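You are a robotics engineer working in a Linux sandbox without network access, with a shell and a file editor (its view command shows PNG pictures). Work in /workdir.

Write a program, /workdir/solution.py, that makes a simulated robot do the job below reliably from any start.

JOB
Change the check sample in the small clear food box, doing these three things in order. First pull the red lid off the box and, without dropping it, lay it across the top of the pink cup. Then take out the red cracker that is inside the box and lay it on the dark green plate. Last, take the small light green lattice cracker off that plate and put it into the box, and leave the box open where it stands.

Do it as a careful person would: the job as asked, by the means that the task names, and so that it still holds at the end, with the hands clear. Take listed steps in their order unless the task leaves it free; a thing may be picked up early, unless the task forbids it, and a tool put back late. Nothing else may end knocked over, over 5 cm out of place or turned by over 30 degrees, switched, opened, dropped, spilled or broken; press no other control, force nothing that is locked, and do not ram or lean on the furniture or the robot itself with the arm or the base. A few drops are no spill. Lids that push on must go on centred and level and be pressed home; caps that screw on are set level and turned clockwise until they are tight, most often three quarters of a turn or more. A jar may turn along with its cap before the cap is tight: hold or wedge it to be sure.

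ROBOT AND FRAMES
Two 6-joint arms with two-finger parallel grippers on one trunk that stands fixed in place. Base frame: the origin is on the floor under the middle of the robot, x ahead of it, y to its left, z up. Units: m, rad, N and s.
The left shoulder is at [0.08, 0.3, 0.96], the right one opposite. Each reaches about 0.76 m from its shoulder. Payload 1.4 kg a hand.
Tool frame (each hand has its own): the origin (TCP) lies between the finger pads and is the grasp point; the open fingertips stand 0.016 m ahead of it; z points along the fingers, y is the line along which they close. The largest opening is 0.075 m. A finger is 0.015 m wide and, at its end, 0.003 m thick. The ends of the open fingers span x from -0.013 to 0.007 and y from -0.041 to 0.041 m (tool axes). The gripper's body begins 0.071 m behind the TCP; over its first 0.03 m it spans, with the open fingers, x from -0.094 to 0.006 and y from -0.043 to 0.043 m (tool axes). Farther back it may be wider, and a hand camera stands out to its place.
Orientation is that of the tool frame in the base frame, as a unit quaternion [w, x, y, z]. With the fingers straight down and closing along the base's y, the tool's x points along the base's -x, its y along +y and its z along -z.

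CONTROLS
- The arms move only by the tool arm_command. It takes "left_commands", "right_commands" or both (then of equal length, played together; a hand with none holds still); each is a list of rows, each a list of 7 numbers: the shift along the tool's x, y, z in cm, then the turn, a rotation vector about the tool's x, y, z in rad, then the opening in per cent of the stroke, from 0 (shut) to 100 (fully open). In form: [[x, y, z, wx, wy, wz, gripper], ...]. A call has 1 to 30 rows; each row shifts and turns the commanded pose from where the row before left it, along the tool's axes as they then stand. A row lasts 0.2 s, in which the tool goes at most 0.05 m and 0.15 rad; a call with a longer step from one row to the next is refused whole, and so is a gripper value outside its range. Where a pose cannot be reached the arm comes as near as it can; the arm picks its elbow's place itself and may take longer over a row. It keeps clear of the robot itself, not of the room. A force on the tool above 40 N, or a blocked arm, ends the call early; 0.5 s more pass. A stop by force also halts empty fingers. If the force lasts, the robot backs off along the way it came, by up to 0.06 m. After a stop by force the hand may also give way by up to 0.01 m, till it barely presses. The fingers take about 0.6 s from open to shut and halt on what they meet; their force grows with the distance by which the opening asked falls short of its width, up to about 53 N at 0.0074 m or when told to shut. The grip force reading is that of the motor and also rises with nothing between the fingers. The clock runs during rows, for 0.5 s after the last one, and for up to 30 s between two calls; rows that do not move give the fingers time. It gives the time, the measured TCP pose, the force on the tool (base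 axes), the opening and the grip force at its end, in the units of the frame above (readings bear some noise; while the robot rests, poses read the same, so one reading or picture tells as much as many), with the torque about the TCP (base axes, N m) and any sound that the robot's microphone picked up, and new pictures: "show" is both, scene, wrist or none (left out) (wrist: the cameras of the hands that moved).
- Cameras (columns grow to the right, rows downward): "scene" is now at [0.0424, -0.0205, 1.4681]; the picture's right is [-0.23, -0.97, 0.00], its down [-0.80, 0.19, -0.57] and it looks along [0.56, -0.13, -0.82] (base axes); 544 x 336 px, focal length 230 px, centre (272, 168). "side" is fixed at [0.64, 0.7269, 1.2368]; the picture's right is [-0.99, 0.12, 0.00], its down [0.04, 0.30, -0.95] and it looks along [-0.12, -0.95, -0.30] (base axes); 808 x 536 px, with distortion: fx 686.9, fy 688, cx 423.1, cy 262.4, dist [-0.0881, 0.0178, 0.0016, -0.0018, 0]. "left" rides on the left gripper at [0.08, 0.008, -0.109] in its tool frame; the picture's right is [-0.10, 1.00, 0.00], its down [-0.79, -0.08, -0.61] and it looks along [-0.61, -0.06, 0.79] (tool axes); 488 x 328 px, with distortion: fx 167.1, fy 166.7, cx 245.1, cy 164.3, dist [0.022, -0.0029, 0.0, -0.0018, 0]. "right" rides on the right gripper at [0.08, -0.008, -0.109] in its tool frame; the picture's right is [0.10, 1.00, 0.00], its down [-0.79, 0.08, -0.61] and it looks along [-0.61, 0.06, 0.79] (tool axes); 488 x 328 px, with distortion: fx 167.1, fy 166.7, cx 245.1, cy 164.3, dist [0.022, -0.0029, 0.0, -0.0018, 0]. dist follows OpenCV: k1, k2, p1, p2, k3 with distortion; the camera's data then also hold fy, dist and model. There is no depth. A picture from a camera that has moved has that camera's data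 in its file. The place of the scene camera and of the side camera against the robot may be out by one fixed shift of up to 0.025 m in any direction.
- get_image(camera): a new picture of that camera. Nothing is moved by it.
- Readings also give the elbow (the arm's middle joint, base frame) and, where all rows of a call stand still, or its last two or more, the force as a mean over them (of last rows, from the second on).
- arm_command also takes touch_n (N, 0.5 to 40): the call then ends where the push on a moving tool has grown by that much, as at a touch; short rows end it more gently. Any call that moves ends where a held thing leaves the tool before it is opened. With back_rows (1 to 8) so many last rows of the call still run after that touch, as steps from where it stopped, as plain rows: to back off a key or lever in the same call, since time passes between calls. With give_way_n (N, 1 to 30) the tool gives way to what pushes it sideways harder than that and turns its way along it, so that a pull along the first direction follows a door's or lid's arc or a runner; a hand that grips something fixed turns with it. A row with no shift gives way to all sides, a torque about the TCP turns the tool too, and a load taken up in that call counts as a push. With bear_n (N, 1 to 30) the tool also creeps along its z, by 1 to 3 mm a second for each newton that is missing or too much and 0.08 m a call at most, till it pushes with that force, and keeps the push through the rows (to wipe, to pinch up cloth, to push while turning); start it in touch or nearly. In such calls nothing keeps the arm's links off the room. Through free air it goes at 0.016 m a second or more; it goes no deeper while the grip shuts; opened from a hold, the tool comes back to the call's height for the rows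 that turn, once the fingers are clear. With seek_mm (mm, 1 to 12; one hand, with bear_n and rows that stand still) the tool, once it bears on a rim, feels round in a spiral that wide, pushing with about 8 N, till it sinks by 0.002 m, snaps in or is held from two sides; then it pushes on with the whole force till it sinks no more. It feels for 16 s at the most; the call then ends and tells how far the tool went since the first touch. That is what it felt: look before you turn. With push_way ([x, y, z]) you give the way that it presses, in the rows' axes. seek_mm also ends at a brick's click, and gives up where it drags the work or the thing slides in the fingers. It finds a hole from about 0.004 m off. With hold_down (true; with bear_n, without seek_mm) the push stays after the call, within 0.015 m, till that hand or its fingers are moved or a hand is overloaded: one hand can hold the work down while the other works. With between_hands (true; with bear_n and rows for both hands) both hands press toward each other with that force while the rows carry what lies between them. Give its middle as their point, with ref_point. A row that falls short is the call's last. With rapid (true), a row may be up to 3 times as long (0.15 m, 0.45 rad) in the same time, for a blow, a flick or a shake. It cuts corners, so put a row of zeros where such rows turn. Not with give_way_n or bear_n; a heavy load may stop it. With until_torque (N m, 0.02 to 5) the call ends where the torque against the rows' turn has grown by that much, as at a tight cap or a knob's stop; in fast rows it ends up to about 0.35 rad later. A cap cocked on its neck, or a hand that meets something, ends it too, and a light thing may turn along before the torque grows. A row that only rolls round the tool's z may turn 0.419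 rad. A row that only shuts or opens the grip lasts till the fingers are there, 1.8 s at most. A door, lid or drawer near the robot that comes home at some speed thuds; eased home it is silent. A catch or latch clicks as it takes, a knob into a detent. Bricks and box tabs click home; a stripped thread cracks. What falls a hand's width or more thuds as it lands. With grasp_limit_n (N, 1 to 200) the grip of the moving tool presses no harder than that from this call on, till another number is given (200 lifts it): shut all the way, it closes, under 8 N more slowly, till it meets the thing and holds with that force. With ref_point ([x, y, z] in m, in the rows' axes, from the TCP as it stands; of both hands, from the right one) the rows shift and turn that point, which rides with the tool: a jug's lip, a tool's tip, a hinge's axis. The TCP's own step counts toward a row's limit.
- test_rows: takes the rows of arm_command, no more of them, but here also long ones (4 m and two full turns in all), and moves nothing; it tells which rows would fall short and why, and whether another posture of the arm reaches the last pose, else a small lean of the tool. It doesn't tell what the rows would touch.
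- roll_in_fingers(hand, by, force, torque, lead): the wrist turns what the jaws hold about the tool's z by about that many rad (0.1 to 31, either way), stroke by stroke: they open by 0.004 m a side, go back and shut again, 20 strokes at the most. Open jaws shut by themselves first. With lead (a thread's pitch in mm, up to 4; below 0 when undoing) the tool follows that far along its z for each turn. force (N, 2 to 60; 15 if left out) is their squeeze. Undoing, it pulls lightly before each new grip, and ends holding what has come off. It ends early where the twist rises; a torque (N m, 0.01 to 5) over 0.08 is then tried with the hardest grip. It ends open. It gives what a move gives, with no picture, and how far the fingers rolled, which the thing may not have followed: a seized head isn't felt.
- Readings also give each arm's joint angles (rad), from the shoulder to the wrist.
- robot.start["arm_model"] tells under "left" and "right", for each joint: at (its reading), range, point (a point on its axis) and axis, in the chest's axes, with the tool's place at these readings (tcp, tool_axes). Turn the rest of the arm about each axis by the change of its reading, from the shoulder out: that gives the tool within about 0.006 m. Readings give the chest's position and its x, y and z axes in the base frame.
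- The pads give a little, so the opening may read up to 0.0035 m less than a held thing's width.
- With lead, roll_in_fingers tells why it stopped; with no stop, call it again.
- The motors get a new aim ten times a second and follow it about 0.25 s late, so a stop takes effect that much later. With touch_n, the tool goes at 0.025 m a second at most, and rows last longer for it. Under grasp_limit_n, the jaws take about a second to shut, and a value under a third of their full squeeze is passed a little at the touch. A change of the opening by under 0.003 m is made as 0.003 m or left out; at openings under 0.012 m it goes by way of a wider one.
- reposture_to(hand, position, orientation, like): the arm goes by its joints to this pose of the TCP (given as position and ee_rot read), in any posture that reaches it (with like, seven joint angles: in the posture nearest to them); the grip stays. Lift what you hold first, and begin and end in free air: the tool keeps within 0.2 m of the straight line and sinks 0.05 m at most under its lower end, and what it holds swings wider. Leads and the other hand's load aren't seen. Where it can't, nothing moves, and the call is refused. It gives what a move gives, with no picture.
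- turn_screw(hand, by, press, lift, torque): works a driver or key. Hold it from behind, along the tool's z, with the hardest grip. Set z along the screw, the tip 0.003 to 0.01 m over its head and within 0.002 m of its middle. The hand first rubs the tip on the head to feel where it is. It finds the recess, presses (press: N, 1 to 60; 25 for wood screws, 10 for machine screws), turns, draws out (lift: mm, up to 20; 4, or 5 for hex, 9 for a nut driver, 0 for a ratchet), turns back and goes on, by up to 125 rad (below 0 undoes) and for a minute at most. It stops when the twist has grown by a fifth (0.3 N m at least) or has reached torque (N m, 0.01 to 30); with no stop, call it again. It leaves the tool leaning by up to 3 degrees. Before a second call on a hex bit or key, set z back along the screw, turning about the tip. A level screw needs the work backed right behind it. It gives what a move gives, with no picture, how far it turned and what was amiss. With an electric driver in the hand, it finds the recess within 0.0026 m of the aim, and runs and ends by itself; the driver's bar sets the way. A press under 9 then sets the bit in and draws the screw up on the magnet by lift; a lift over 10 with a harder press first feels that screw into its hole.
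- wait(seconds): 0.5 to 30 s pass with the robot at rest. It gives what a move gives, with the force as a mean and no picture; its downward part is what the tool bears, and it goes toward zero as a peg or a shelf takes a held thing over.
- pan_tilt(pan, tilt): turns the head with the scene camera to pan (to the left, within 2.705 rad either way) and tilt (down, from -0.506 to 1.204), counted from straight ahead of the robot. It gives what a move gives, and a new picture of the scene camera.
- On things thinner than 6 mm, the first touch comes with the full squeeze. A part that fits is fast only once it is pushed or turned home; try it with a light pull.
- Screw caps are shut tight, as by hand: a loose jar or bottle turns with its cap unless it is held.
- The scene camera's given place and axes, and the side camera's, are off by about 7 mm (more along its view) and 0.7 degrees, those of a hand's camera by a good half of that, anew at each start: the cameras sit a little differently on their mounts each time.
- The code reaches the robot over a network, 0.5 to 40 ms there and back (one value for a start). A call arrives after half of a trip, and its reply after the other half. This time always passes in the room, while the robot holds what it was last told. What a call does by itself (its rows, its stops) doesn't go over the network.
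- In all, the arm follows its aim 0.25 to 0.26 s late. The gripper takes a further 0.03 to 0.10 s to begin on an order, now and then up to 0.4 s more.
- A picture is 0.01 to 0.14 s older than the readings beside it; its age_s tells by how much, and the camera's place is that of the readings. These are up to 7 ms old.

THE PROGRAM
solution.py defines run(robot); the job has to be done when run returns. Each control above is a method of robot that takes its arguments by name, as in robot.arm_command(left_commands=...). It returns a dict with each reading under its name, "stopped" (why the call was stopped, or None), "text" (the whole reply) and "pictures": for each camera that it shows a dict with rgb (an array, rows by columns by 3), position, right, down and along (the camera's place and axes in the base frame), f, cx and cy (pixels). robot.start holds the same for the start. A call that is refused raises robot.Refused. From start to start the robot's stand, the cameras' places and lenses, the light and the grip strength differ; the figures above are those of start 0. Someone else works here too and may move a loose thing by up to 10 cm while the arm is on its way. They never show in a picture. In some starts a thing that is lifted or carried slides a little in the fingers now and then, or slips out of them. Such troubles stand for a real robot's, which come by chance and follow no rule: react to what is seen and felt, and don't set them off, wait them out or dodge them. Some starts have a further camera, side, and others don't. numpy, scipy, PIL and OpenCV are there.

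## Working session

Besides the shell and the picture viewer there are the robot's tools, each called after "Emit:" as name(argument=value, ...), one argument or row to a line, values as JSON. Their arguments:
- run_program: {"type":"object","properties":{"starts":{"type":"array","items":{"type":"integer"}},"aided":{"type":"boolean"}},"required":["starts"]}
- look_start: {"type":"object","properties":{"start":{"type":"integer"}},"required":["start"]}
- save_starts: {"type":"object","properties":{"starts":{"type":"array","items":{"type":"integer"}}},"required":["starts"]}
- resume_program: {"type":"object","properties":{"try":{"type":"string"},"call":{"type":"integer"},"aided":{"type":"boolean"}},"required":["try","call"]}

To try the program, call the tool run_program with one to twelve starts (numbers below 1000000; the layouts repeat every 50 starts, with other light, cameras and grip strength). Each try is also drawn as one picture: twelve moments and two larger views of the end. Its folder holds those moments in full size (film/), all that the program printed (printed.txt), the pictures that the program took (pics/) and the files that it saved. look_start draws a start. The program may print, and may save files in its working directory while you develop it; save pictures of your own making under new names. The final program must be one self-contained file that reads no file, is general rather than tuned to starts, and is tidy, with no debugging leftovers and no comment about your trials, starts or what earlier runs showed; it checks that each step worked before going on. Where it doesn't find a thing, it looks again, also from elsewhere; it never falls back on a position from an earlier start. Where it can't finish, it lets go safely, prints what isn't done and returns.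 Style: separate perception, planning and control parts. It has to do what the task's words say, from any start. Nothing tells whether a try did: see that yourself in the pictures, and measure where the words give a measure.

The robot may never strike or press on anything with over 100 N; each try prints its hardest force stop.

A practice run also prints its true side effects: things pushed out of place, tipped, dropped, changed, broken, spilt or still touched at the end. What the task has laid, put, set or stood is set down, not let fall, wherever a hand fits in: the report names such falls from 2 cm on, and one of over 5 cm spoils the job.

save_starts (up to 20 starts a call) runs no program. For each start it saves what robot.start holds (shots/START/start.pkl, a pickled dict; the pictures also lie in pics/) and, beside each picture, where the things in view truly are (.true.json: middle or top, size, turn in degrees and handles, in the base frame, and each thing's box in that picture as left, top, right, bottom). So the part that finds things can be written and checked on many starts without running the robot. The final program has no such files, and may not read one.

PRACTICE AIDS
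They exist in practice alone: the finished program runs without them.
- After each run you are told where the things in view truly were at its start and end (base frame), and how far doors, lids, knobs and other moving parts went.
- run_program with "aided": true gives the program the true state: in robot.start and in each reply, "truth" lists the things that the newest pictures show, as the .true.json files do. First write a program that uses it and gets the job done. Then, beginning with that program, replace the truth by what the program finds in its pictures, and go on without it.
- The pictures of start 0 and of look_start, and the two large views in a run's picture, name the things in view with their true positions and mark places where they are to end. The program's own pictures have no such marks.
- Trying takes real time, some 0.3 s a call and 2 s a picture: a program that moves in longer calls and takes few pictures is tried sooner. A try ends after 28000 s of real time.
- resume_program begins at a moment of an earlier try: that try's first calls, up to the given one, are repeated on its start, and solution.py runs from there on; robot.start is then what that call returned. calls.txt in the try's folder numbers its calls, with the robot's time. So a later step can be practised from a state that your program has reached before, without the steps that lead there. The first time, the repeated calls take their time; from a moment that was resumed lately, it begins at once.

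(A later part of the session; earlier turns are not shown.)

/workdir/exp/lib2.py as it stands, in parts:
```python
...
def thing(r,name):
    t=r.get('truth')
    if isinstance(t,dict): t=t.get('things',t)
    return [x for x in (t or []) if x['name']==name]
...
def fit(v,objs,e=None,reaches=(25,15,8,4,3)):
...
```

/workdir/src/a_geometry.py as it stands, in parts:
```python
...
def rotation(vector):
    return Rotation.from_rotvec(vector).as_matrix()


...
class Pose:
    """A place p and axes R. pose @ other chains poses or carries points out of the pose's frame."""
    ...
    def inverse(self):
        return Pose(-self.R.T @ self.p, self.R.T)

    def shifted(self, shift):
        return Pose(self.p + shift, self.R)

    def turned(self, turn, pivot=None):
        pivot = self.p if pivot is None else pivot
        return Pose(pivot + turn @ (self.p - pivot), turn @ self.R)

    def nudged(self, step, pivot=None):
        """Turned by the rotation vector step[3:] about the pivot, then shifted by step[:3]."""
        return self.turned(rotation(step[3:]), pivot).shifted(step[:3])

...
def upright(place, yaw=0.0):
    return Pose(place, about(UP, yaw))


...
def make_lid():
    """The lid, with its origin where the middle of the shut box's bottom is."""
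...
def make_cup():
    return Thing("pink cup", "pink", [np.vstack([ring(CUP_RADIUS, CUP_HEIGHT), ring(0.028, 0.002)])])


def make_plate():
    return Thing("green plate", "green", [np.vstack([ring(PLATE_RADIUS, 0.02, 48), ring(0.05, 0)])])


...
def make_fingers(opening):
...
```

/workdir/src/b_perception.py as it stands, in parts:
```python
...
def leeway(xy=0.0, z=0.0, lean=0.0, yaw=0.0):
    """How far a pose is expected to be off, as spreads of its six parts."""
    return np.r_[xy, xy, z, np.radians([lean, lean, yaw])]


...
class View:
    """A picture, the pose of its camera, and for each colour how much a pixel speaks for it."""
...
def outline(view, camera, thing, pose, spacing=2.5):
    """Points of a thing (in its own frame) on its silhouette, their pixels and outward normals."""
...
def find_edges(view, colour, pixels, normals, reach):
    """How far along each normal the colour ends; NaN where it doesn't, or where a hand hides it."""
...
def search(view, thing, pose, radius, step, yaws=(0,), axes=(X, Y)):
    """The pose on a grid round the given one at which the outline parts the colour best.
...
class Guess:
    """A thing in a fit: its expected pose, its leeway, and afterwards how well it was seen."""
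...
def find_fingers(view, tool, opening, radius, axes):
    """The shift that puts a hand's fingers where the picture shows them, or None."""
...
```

```bash
cd /workdir && cat > tools/dev.py <<'EOF'
import pickle,time,sys,json,glob
for f in ('a_geometry','b_perception'): exec(open(f'/workdir/src/{f}.py').read())
np.set_printoptions(precision=1,suppress=True,linewidth=200)
def qR(q): return Rotation.from_quat([q[1],q[2],q[3],q[0]]).as_matrix()
def load(f):
    c=json.load(open(f[:-4]+'.json')); c['rgb']=cv2.imread(f)[:,:,::-1].copy(); return c
def draw(v,items,sc=2):
    im=cv2.resize(v.rgb[...,::-1].astype(np.uint8),None,fx=sc,fy=sc,interpolation=cv2.INTER_CUBIC)
    for th,pose in items:
        pts,px,n=outline(v,v.pose,th,pose); r=find_edges(v,th.colour,px,n,2)
        for p,k in zip(px,r): cv2.circle(im,tuple(int(x) for x in (p+.5)*sc),1,(255,255,0) if abs(k)<1.2 else (255,0,255),-1)
    return im
EOF
cat > /tmp/t2.py <<'EOF'
exec(open('/workdir/tools/dev.py').read())
L=pickle.load(open('/workdir/runs/032_start6/log.pkl','rb')); files=sorted(glob.glob('/workdir/runs/032_start6/pics/*_right.png'))[1:]
last=None;k=0;ims=[]
for r in L:
    if 'right_position' in r: last=r
    if 'right' in r['pictures']:
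        c=load(files[k]); k+=1; v=View(c); tool=Pose(last['right_position'],qR(last['right_ee_rot'])); mount=tool.inverse()@v.pose; v.pose=mount
        fg=make_fingers(0.075); fg.pose=Pose(); st,sc=search(v,fg,fg.pose,0.012,0.0015,axes=v.pose.R.T[:2])
        g=Guess(fg,leeway(xy=0.006,z=0.006),st); fit(v,[g],reaches=(4,3,2)); print(files[k-1][-13:],g.pose.p*1e3,round(g.support,2),end=' ')
        v.pose=tool@mount.shifted(-g.pose.p)
        lid,cup,plate=make_lid(),make_cup(),make_plate(); lid.pose=upright([.5,.03,.8]); plate.pose=upright([.51,-.18,.8]); cup.pose=upright([.66,-.05,.8])
        G=[]
        for th in (lid,plate,cup):
            st,sc=search(v,th,th.pose,0.04,0.008,(0,) if th.round else (-24,-12,0,12))
            if sc>0.25: G.append(Guess(th,leeway(xy=0.003) if th.round else leeway(.02,.02,5,20) if k>3 else leeway(0.02,yaw=20),st))
        t0=time.time(); e=fit(v,G,leeway(.012,.012,3,3),tool.p); print('cam',e[:3]*1e3,np.degrees(e[3:]),[(g.thing.name,g.pose.p*1e3,round(g.support,2)) for g in G],round(G[0].pose.yaw,1),round(G[0].pose.lean,1),round(time.time()-t0,2))
        lt=Pose(last['left_position'],qR(last['left_ee_rot'])); lt=lt.turned(rotation(np.radians([2.5,-3.1,1.6]))).shifted([-.0098,.0072,0])
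        t0=time.time(); d=find_fingers(v,lt,last['left_width'],0.025,(X,Y)); print('      left fingers',None if d is None else d*1e3,round(time.time()-t0,2))
        if d is not None: lt=lt.shifted(d); print('       tip in lid frame',G[0].pose.inverse()@(lt@FINGERTIP)*1e3)
        ims.append(draw(v,[(g.thing,g.pose) for g in G]+[(make_fingers(last['left_width']),lt),(fg,tool.nudged(e))]))
cv2.imwrite('/workdir/view/a.png',np.vstack([np.hstack(ims[:2]),np.hstack(ims[2:4])]))
EOF
python3 /tmp/t2.py
```

```text
007_right.png [ 3.5  0.6 -1.2] 0.95 cam [  5.7  -8.6 -11.6] [-1.9  2.7  0.3] [('red lid', array([499.9,  30.5, 800. ]), 0.86), ('green plate', array([ 509.6, -179.5,  800. ]), 0.89)] -0.0 0.0 0.03
      left fingers [ 13.  -14.8   1.1] 0.02
       tip in lid frame [-55.4 110.6  94.9]
016_right.png [ 3.6  0.7 -1.3] 0.95 cam [  5.9  -9.5 -11.5] [-1.9  2.8  0.3] [('red lid', array([499.7,  30.6, 800. ]), 0.85), ('green plate', array([ 509.6, -179.4,  800. ]), 0.85)] 0.2 0.0 0.03
      left fingers [ 11.  -14.7   0.3] 0.02
       tip in lid frame [-25.8  47.7  58.2]
026_right.png [ 3.5  0.6 -1.3] 0.95 cam [  5.1  -9.5 -10.8] [-1.7  2.7  0.4] [('red lid', array([505.7,  11.3, 800. ]), 0.75), ('green plate', array([ 509.6, -179. ,  800. ]), 0.82)] 1.0 0.0 0.04
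      left fingers None 0.02
031_right.png [ 3.6  0.6 -1.4] 0.95 cam [  5.3  -9.1 -10. ] [-1.7  2.8  0.4] [('red lid', array([505.3,  10.3, 801.8]), 0.79), ('green plate', array([ 509.5, -179.1,  800. ]), 0.89)] 0.8 1.5 0.04
      left fingers None 0.01
035_right.png [ 3.5  0.5 -1.3] 0.93 cam [  7.1  -8.9 -10.4] [-1.7  2.8 -0. ] [('red lid', array([485.3,  29.4, 809.8]), 0.88), ('green plate', array([ 509.8, -179.4,  800. ]), 0.91)] -20.6 1.2 0.04
      left fingers [ 18.5 -12.7   0.5] 0.01
       tip in lid frame [-9.8 45.7 58.8]
036_right.png [ 3.5  0.5 -1.2] 0.93 cam [  7.1  -8.9 -10.4] [-1.7  2.8 -0. ] [('red lid', array([485.4,  29.6, 809.8]), 0.87), ('green plate', array([ 509.8, -179.4,  800. ]), 0.9)] -20.6 1.1 0.04
      left fingers [ 18.3 -12.8   0.5] 0.01
       tip in lid frame [-9.9 45.6 58.6]
```

View /workdir/view/a.png

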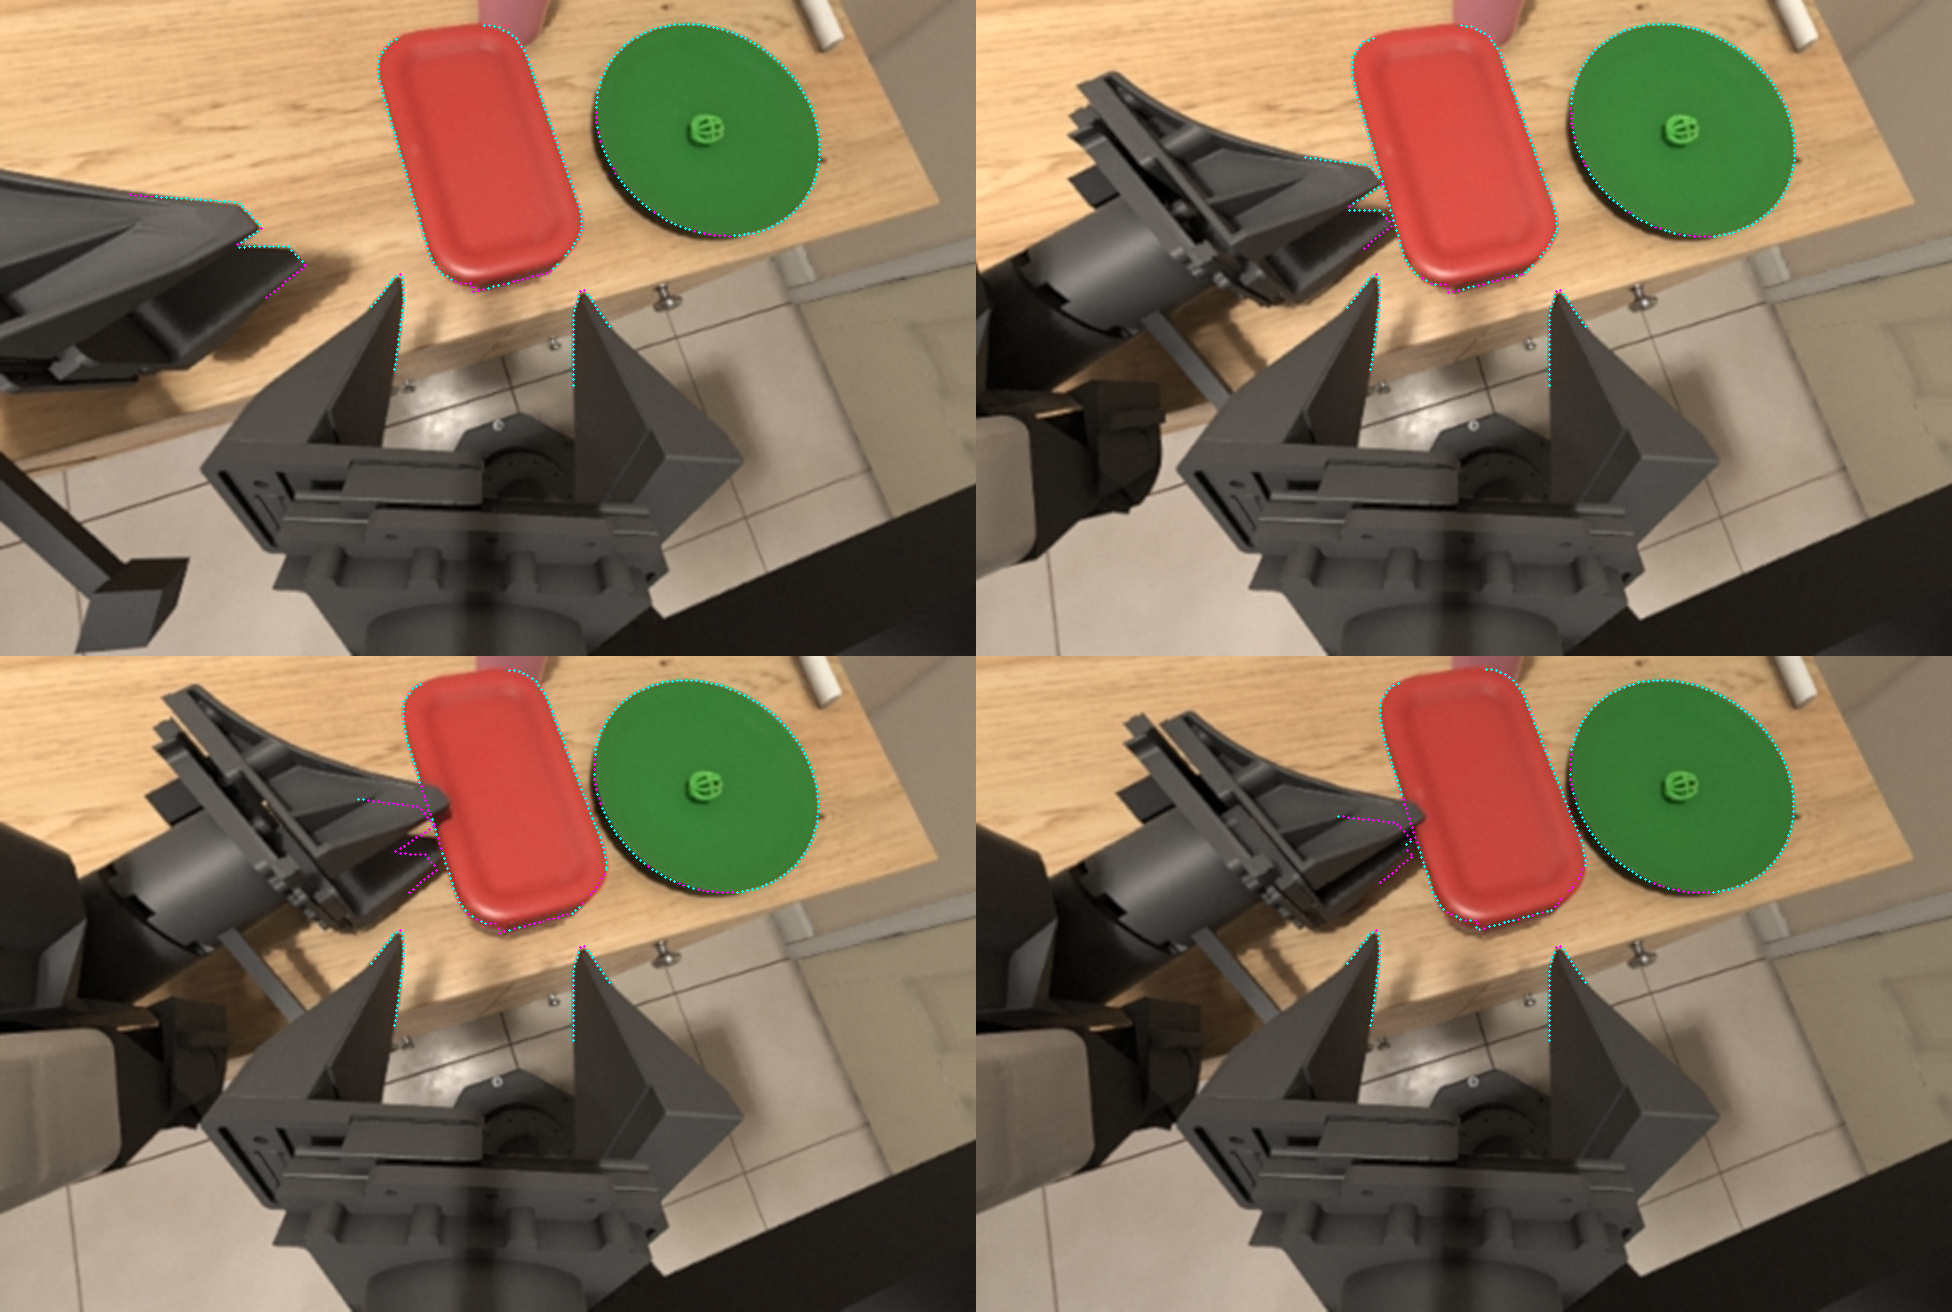

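```bash
cd /workdir && grep -h -o "out of reach[^\n]\{0,160\}" runs/*/printed.txt | sort | uniq -c | sort -rn | head -5; python3 - <<'EOF'
import pickle,glob,re,collections
c=collections.Counter()
for f in glob.glob('/workdir/runs/*/log.pkl'):
    for r in pickle.load(open(f,'rb')):
        for l in r['text'].split('\n'):
            if not re.match(r'(left|right|time|chest|head|picture|\w+_\w+:)',l): c[re.sub(r'[-\d.]+','#',l)[:230]]+=1
for k,v in c.most_common(22): print(v,k)
EOF
```

```text
      4 out of reach, approached as far as the arm ca
273 taken
63 stops so far: #
11 stopped in row # (right hand): the held thing left the tool; the commanded pose is now the measured one
1 heard: pop
1 stopped in row # (right hand): the arm was blocked (hand on something outside); the commanded pose is now the measured one
```

```bash
cd /workdir && grep -h "out of reach" runs/*/printed.txt | head -3 | cut -c1-400; python3 - <<'EOF'
import pickle,glob,re,collections
for f in glob.glob('/workdir/runs/*/log.pkl'):
    for r in pickle.load(open(f,'rb')):
        for l in r['text'].split('\n'):
            if 'reach' in l: print(f[-20:-8],l[:420])
S=pickle.load(open('/workdir/shots/0/start.pkl','rb')); print(S['arm_model']['right'])
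EOF
```

```text
left hand out of reach, approached as far as the arm can: row 5 (row 5: joint 4 at its end (1 is at the shoulder); short by 0.02 m and 0.0 rad)
   ! left hand out of reach, approached as far as the arm can: row 7 (row 7: the arm can't take that pose from this posture; short by 0.003 m and 0.035 rad)
   ! left hand out of reach, approached as far as the arm can: row 1 (row 1: joint 5 at its end (1 is at the shoulder); short by 0.005 m and 0.035 rad)
s/027_start3 left hand out of reach, approached as far as the arm can: row 7 (row 7: joint 4 at its end (1 is at the shoulder); short by 0.006 m and 0.105 rad)
s/027_start3 left hand out of reach, approached as far as the arm can: row 2 (row 2: joint 4 at its end (1 is at the shoulder); short by 0.012 m and 0.07 rad)
s/027_start3 left hand out of reach, approached as far as the arm can: row 1 (row 1: joint 4 at its end (1 is at the shoulder); short by 0.011 m and 0.052 rad)
s/027_start3 left hand out of reach, approached as far as the arm can: row 2 (row 2: joint 4 at its end (1 is at the shoulder); short by 0.008 m and 0.052 rad)
s/027_start3 left hand out of reach, approached as far as the arm can: row 1 (row 1: joint 4 at its end (1 is at the shoulder); short by 0.004 m and 0.07 rad)
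s/027_start3 left hand out of reach, approached as far as the arm can: row 1 (row 1: joint 4 at its end (1 is at the shoulder); short by 0.004 m and 0.017 rad)
s/027_start3 left hand out of reach, approached as far as the arm can: row 2 (row 2: joint 4 at its end (1 is at the shoulder); short by 0.016 m and 0.052 rad)
s/027_start3 left hand out of reach, approached as far as the arm can: row 2 (row 2: joint 4 at its end (1 is at the shoulder); short by 0.009 m and 0.052 rad)
s/027_start3 left hand out of reach, approached as far as the arm can: row 1 (row 1: joint 4 at its end (1 is at the shoulder); short by 0.005 m and 0.035 rad)
s/027_start3 left hand out of reach, approached as far as the arm can: row 1 (row 1: joint 4 at its end (1 is at the shoulder); short by 0.004 m and 0.017 rad)
s/014_start6 right hand out of reach, approached as far as the arm can: row 2 (row 2: the arm would meet the robot's body; short by 0.004 m and 0.052 rad)
s/014_start6 right hand out of reach, approached as far as the arm can: row 1 (row 1: the arm would meet the robot's body; short by 0.004 m and 0.052 rad)
s/014_start6 right hand out of reach, approached as far as the arm can: row 1 (row 1: the arm would meet the robot's body; short by 0.004 m and 0.052 rad)
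s/027_start6 left hand out of reach, approached as far as the arm can: row 1 (row 1: joint 5 at its end (1 is at the shoulder); short by 0.008 m and 0.035 rad)
s/027_start6 left hand out of reach, approached as far as the arm can: row 1 (row 1: joint 5 at its end (1 is at the shoulder); short by 0.009 m and 0.052 rad)
s/027_start6 left hand out of reach, approached as far as the arm can: row 1 (row 1: joint 5 at its end (1 is at the shoulder); short by 0.015 m and 0.035 rad)
s/027_start6 left hand out of reach, approached as far as the arm can: row 1 (row 1: joint 5 at its end (1 is at the shoulder); short by 0.018 m and 0.035 rad)
s/027_start6 left hand out of reach, approached as far as the arm can: row 2 (row 2: joint 4 at its end (1 is at the shoulder); short by 0.004 m and 0.017 rad)
s/027_start6 left hand out of reach, approached as far as the arm can: row 1 (row 1: joint 4 at its end (1 is at the shoulder); short by 0.01 m and 0.07 rad)
s/027_start6 left hand out of reach, approached as far as the arm can: row 2 (row 2: joint 5 at its end (1 is at the shoulder); short by 0.007 m and 0.035 rad)
s/027_start6 left hand out of reach, approached as far as the arm can: row 1 (row 1: joint 5 at its end (1 is at the shoulder); short by 0.006 m and 0.052 rad)
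s/027_start6 left hand out of reach, approached as far as the arm can: row 1 (row 1: joint 5 at its end (1 is at the shoulder); short by 0.005 m and 0.035 rad)
s/027_start6 left hand out of reach, approached as far as the arm can: row 2 (row 2: joint 5 at its end (1 is at the shoulder); short by 0.006 m and 0.035 rad)
s/027_start6 left hand out of reach, approached as far as the arm can: row 1 (row 1: joint 5 at its end (1 is at the shoulder); short by 0.006 m and 0.07 rad)
s/022_start6 left hand out of reach, approached as far as the arm can: row 1 (row 1: joint 5 at its end (1 is at the shoulder); short by 0.005 m and 0.035 rad)
s/028_start6 left hand out of reach, approached as far as the arm can: row 1 (row 1: joint 4, 5 at its end (1 is at the shoulder); short by 0.026 m and 0.035 rad)
s/028_start6 left hand out of reach, approached as far as the arm can: row 1 (row 1: joint 5 at its end (1 is at the shoulder); short by 0.019 m and 0.035 rad)
s/028_start6 left hand out of reach, approached as far as the arm can: row 1 (row 1: joint 5 at its end (1 is at the shoulder); short by 0.023 m and 0.035 rad)
s/028_start6 left hand out of reach, approached as far as the arm can: row 1 (row 1: joint 5 at its end (1 is at the shoulder); short by 0.023 m and 0.035 rad)
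s/028_start6 left hand out of reach, approached as far as the arm can: row 1 (row 1: joint 5 at its end (1 is at the shoulder); short by 0.021 m and 0.035 rad)
s/028_start6 left hand out of reach, approached as far as the arm can: row 1 (row 1: joint 5 at its end (1 is at the shoulder); short by 0.02 m and 0.035 rad)
s/028_start6 left hand out of reach, approached as far as the arm can: row 1 (row 1: joint 5 at its end (1 is at the shoulder); short by 0.026 m and 0.035 rad)
s/018_start6 left hand out of reach, approached as far as the arm can: row 7 (row 7: the arm can't take that pose from this posture; short by 0.003 m and 0.035 rad)
s/016_start0 left hand out of reach, approached as far as the arm can: row 8 (row 8: joint 4, 6 at its end (1 is at the shoulder); short by 0.005 m and 0.105 rad)
s/016_start0 left hand out of reach, approached as far as the arm can: row 1 (row 1: joint 4, 6 at its end (1 is at the shoulder); short by 0.003 m and 0.105 rad)
s/027_start1 left hand out of reach, approached as far as the arm can: row 2 (row 2: joint 4 at its end (1 is at the shoulder); short by 0.007 m and 0.105 rad)
s/027_start1 right hand out of reach, approached as far as the arm can: row 1 (row 1: joint 4 at its end (1 is at the shoulder); short by 0.004 m and 0.035 rad)
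s/027_start1 left hand out of reach, approached as far as the arm can: row 1 (row 1: joint 4 at its end (1 is at the shoulder); short by 0.004 m and 0.017 rad)
s/027_start1 left hand out of reach, approached as far as the arm can: row 1 (row 1: joint 4 at its end (1 is at the shoulder); short by 0.012 m and 0.052 rad)
s/027_start1 left hand out of reach, approached as far as the arm can: row 1 (row 1: joint 4 at its end (1 is at the shoulder); short by 0.013 m and 0.07 rad)
s/027_start1 right hand out of reach, approached as far as the arm can: row 2 (row 2: joint 4 at its end (1 is at the shoulder); short by 0.008 m and 0.035 rad)
s/027_start1 left hand out of reach, approached as far as the arm can: row 2 (row 2: joint 4 at its end (1 is at the shoulder); short by 0.007 m and 0.035 rad)
s/027_start1 left hand out of reach, approached as far as the arm can: row 1 (row 1: joint 4 at its end (1 is at the shoulder); short by 0.008 m and 0.087 rad)
s/027_start1 right hand out of reach, approached as far as the arm can: row 1 (row 1: joint 4 at its end (1 is at the shoulder); short by 0.011 m and 0.052 rad)
s/027_start1 left hand out of reach, approached as far as the arm can: row 2 (row 2: joint 4 at its end (1 is at the shoulder); short by 0.008 m and 0.035 rad)
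s/027_start1 left hand out of reach, approached as far as the arm can: row 2 (row 2: joint 4 at its end (1 is at the shoulder); short by 0.016 m and 0.07 rad)
s/027_start1 right hand out of reach, approached as far as the arm can: row 2 (row 2: joint 4 at its end (1 is at the shoulder); short by 0.011 m and 0.052 rad)
s/027_start1 left hand out of reach, approached as far as the arm can: row 2 (row 2: joint 4 at its end (1 is at the shoulder); short by 0.017 m and 0.052 rad)
s/027_start1 right hand out of reach, approached as far as the arm can: row 2 (row 2: joint 4 at its end (1 is at the shoulder); short by 0.006 m and 0.017 rad)
s/027_start1 right hand out of reach, approached as far as the arm can: row 2 (row 2: joint 4 at its end (1 is at the shoulder); short by 0.01 m and 0.07 rad)
s/027_start1 right hand out of reach, approached as far as the arm can: row 1 (row 1: joint 4 at its end (1 is at the shoulder); short by 0.005 m and 0.052 rad)
s/027_start1 left hand out of reach, approached as far as the arm can: row 2 (row 2: joint 4 at its end (1 is at the shoulder); short by 0.016 m and 0.052 rad)
s/027_start1 left hand out of reach, approached as far as the arm can: row 1 (row 1: joint 4 at its end (1 is at the shoulder); short by 0.007 m and 0.052 rad)
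s/027_start1 left hand out of reach, approached as far as the arm can: row 2 (row 2: joint 4 at its end (1 is at the shoulder); short by 0.007 m and 0.017 rad)
s/027_start1 left hand out of reach, approached as far as the arm can: row 1 (row 1: joint 4 at its end (1 is at the shoulder); short by 0.004 m and 0.017 rad)
s/027_start1 left hand out of reach, approached as far as the arm can: row 2 (row 2: joint 4 at its end (1 is at the shoulder); short by 0.004 m and 0.035 rad)
s/027_start1 right hand out of reach, approached as far as the arm can: row 1 (row 1: joint 4 at its end (1 is at the shoulder); short by 0.004 m and 0.017 rad)
s/027_start1 left hand out of reach, approached as far as the arm can: row 2 (row 2: joint 4 at its end (1 is at the shoulder); short by 0.006 m and 0.017 rad)
s/027_start1 left hand out of reach, approached as far as the arm can: row 2 (row 2: joint 4 at its end (1 is at the shoulder); short by 0.003 m and 0.017 rad)
s/027_start1 right hand out of reach, approached as far as the arm can: row 2 (row 2: joint 4 at its end (1 is at the shoulder); short by 0.006 m and 0.035 rad)
s/027_start1 left hand out of reach, approached as far as the arm can: row 2 (row 2: joint 4 at its end (1 is at the shoulder); short by 0.004 m and 0.017 rad)
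s/027_start1 right hand out of reach, approached as far as the arm can: row 1 (row 1: joint 4 at its end (1 is at the shoulder); short by 0.008 m and 0.017 rad)
s/027_start1 left hand out of reach, approached as far as the arm can: row 2 (row 2: joint 4 at its end (1 is at the shoulder); short by 0.006 m and 0.035 rad)
s/027_start1 right hand out of reach, approached as far as the arm can: row 1 (row 1: joint 4 at its end (1 is at the shoulder); short by 0.004 m and 0.017 rad)
s/005_start0 left hand out of reach, approached as far as the arm can: row 5 (row 5: joint 4 at its end (1 is at the shoulder); short by 0.02 m and 0.0 rad)
s/005_start0 left hand out of reach, approached as far as the arm can: row 9 (row 9: joint 4 at its end (1 is at the shoulder); short by 0.005 m and 0.122 rad)
{'at': [-0.00524, 0.46618, 0.0, 1.62892, 1.04266, 1.57603, -0.00436], 'range': [[-2.58309, 3.01942], [-1.53589, 2.05949], [0.0, 0.0], [0.03491, 3.05433], [-1.53589, 1.53589], [0.03491, 3.10669], [-2.05949, 2.05949]], 'point': [[0.06, -0.3, -0.0409], [0.08, -0.3001, 0.0], [0.08, -0.3001, 0.0], [0.1987, -0.3007, 0.2358], [0.4408, -0.3019, 0.1651], [0.4806, -0.3022, 0.0912], [0.4412, -0.3021, 0.0558]], 'axis': [[0.0, 0.0, 1.0], [0.0051, 1.0, 0.0], [0.0, 0.0, 0.0], [0.0051, 1.0, 0.0], [0.0051, 1.0, 0.0], [-1.0, 0.0051, -0.0037], [0.0037, -0.0052, -1.0]], 'slides': [False, False, False, False, False, False, False], 'tcp': [0.3977, -0.3028, -0.0754], 'tool_axes': [[-1.0, 0.0008, -0.0037], [0.0008, 1.0, -0.0052], [0.0037, -0.0052, -1.0]]}
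```

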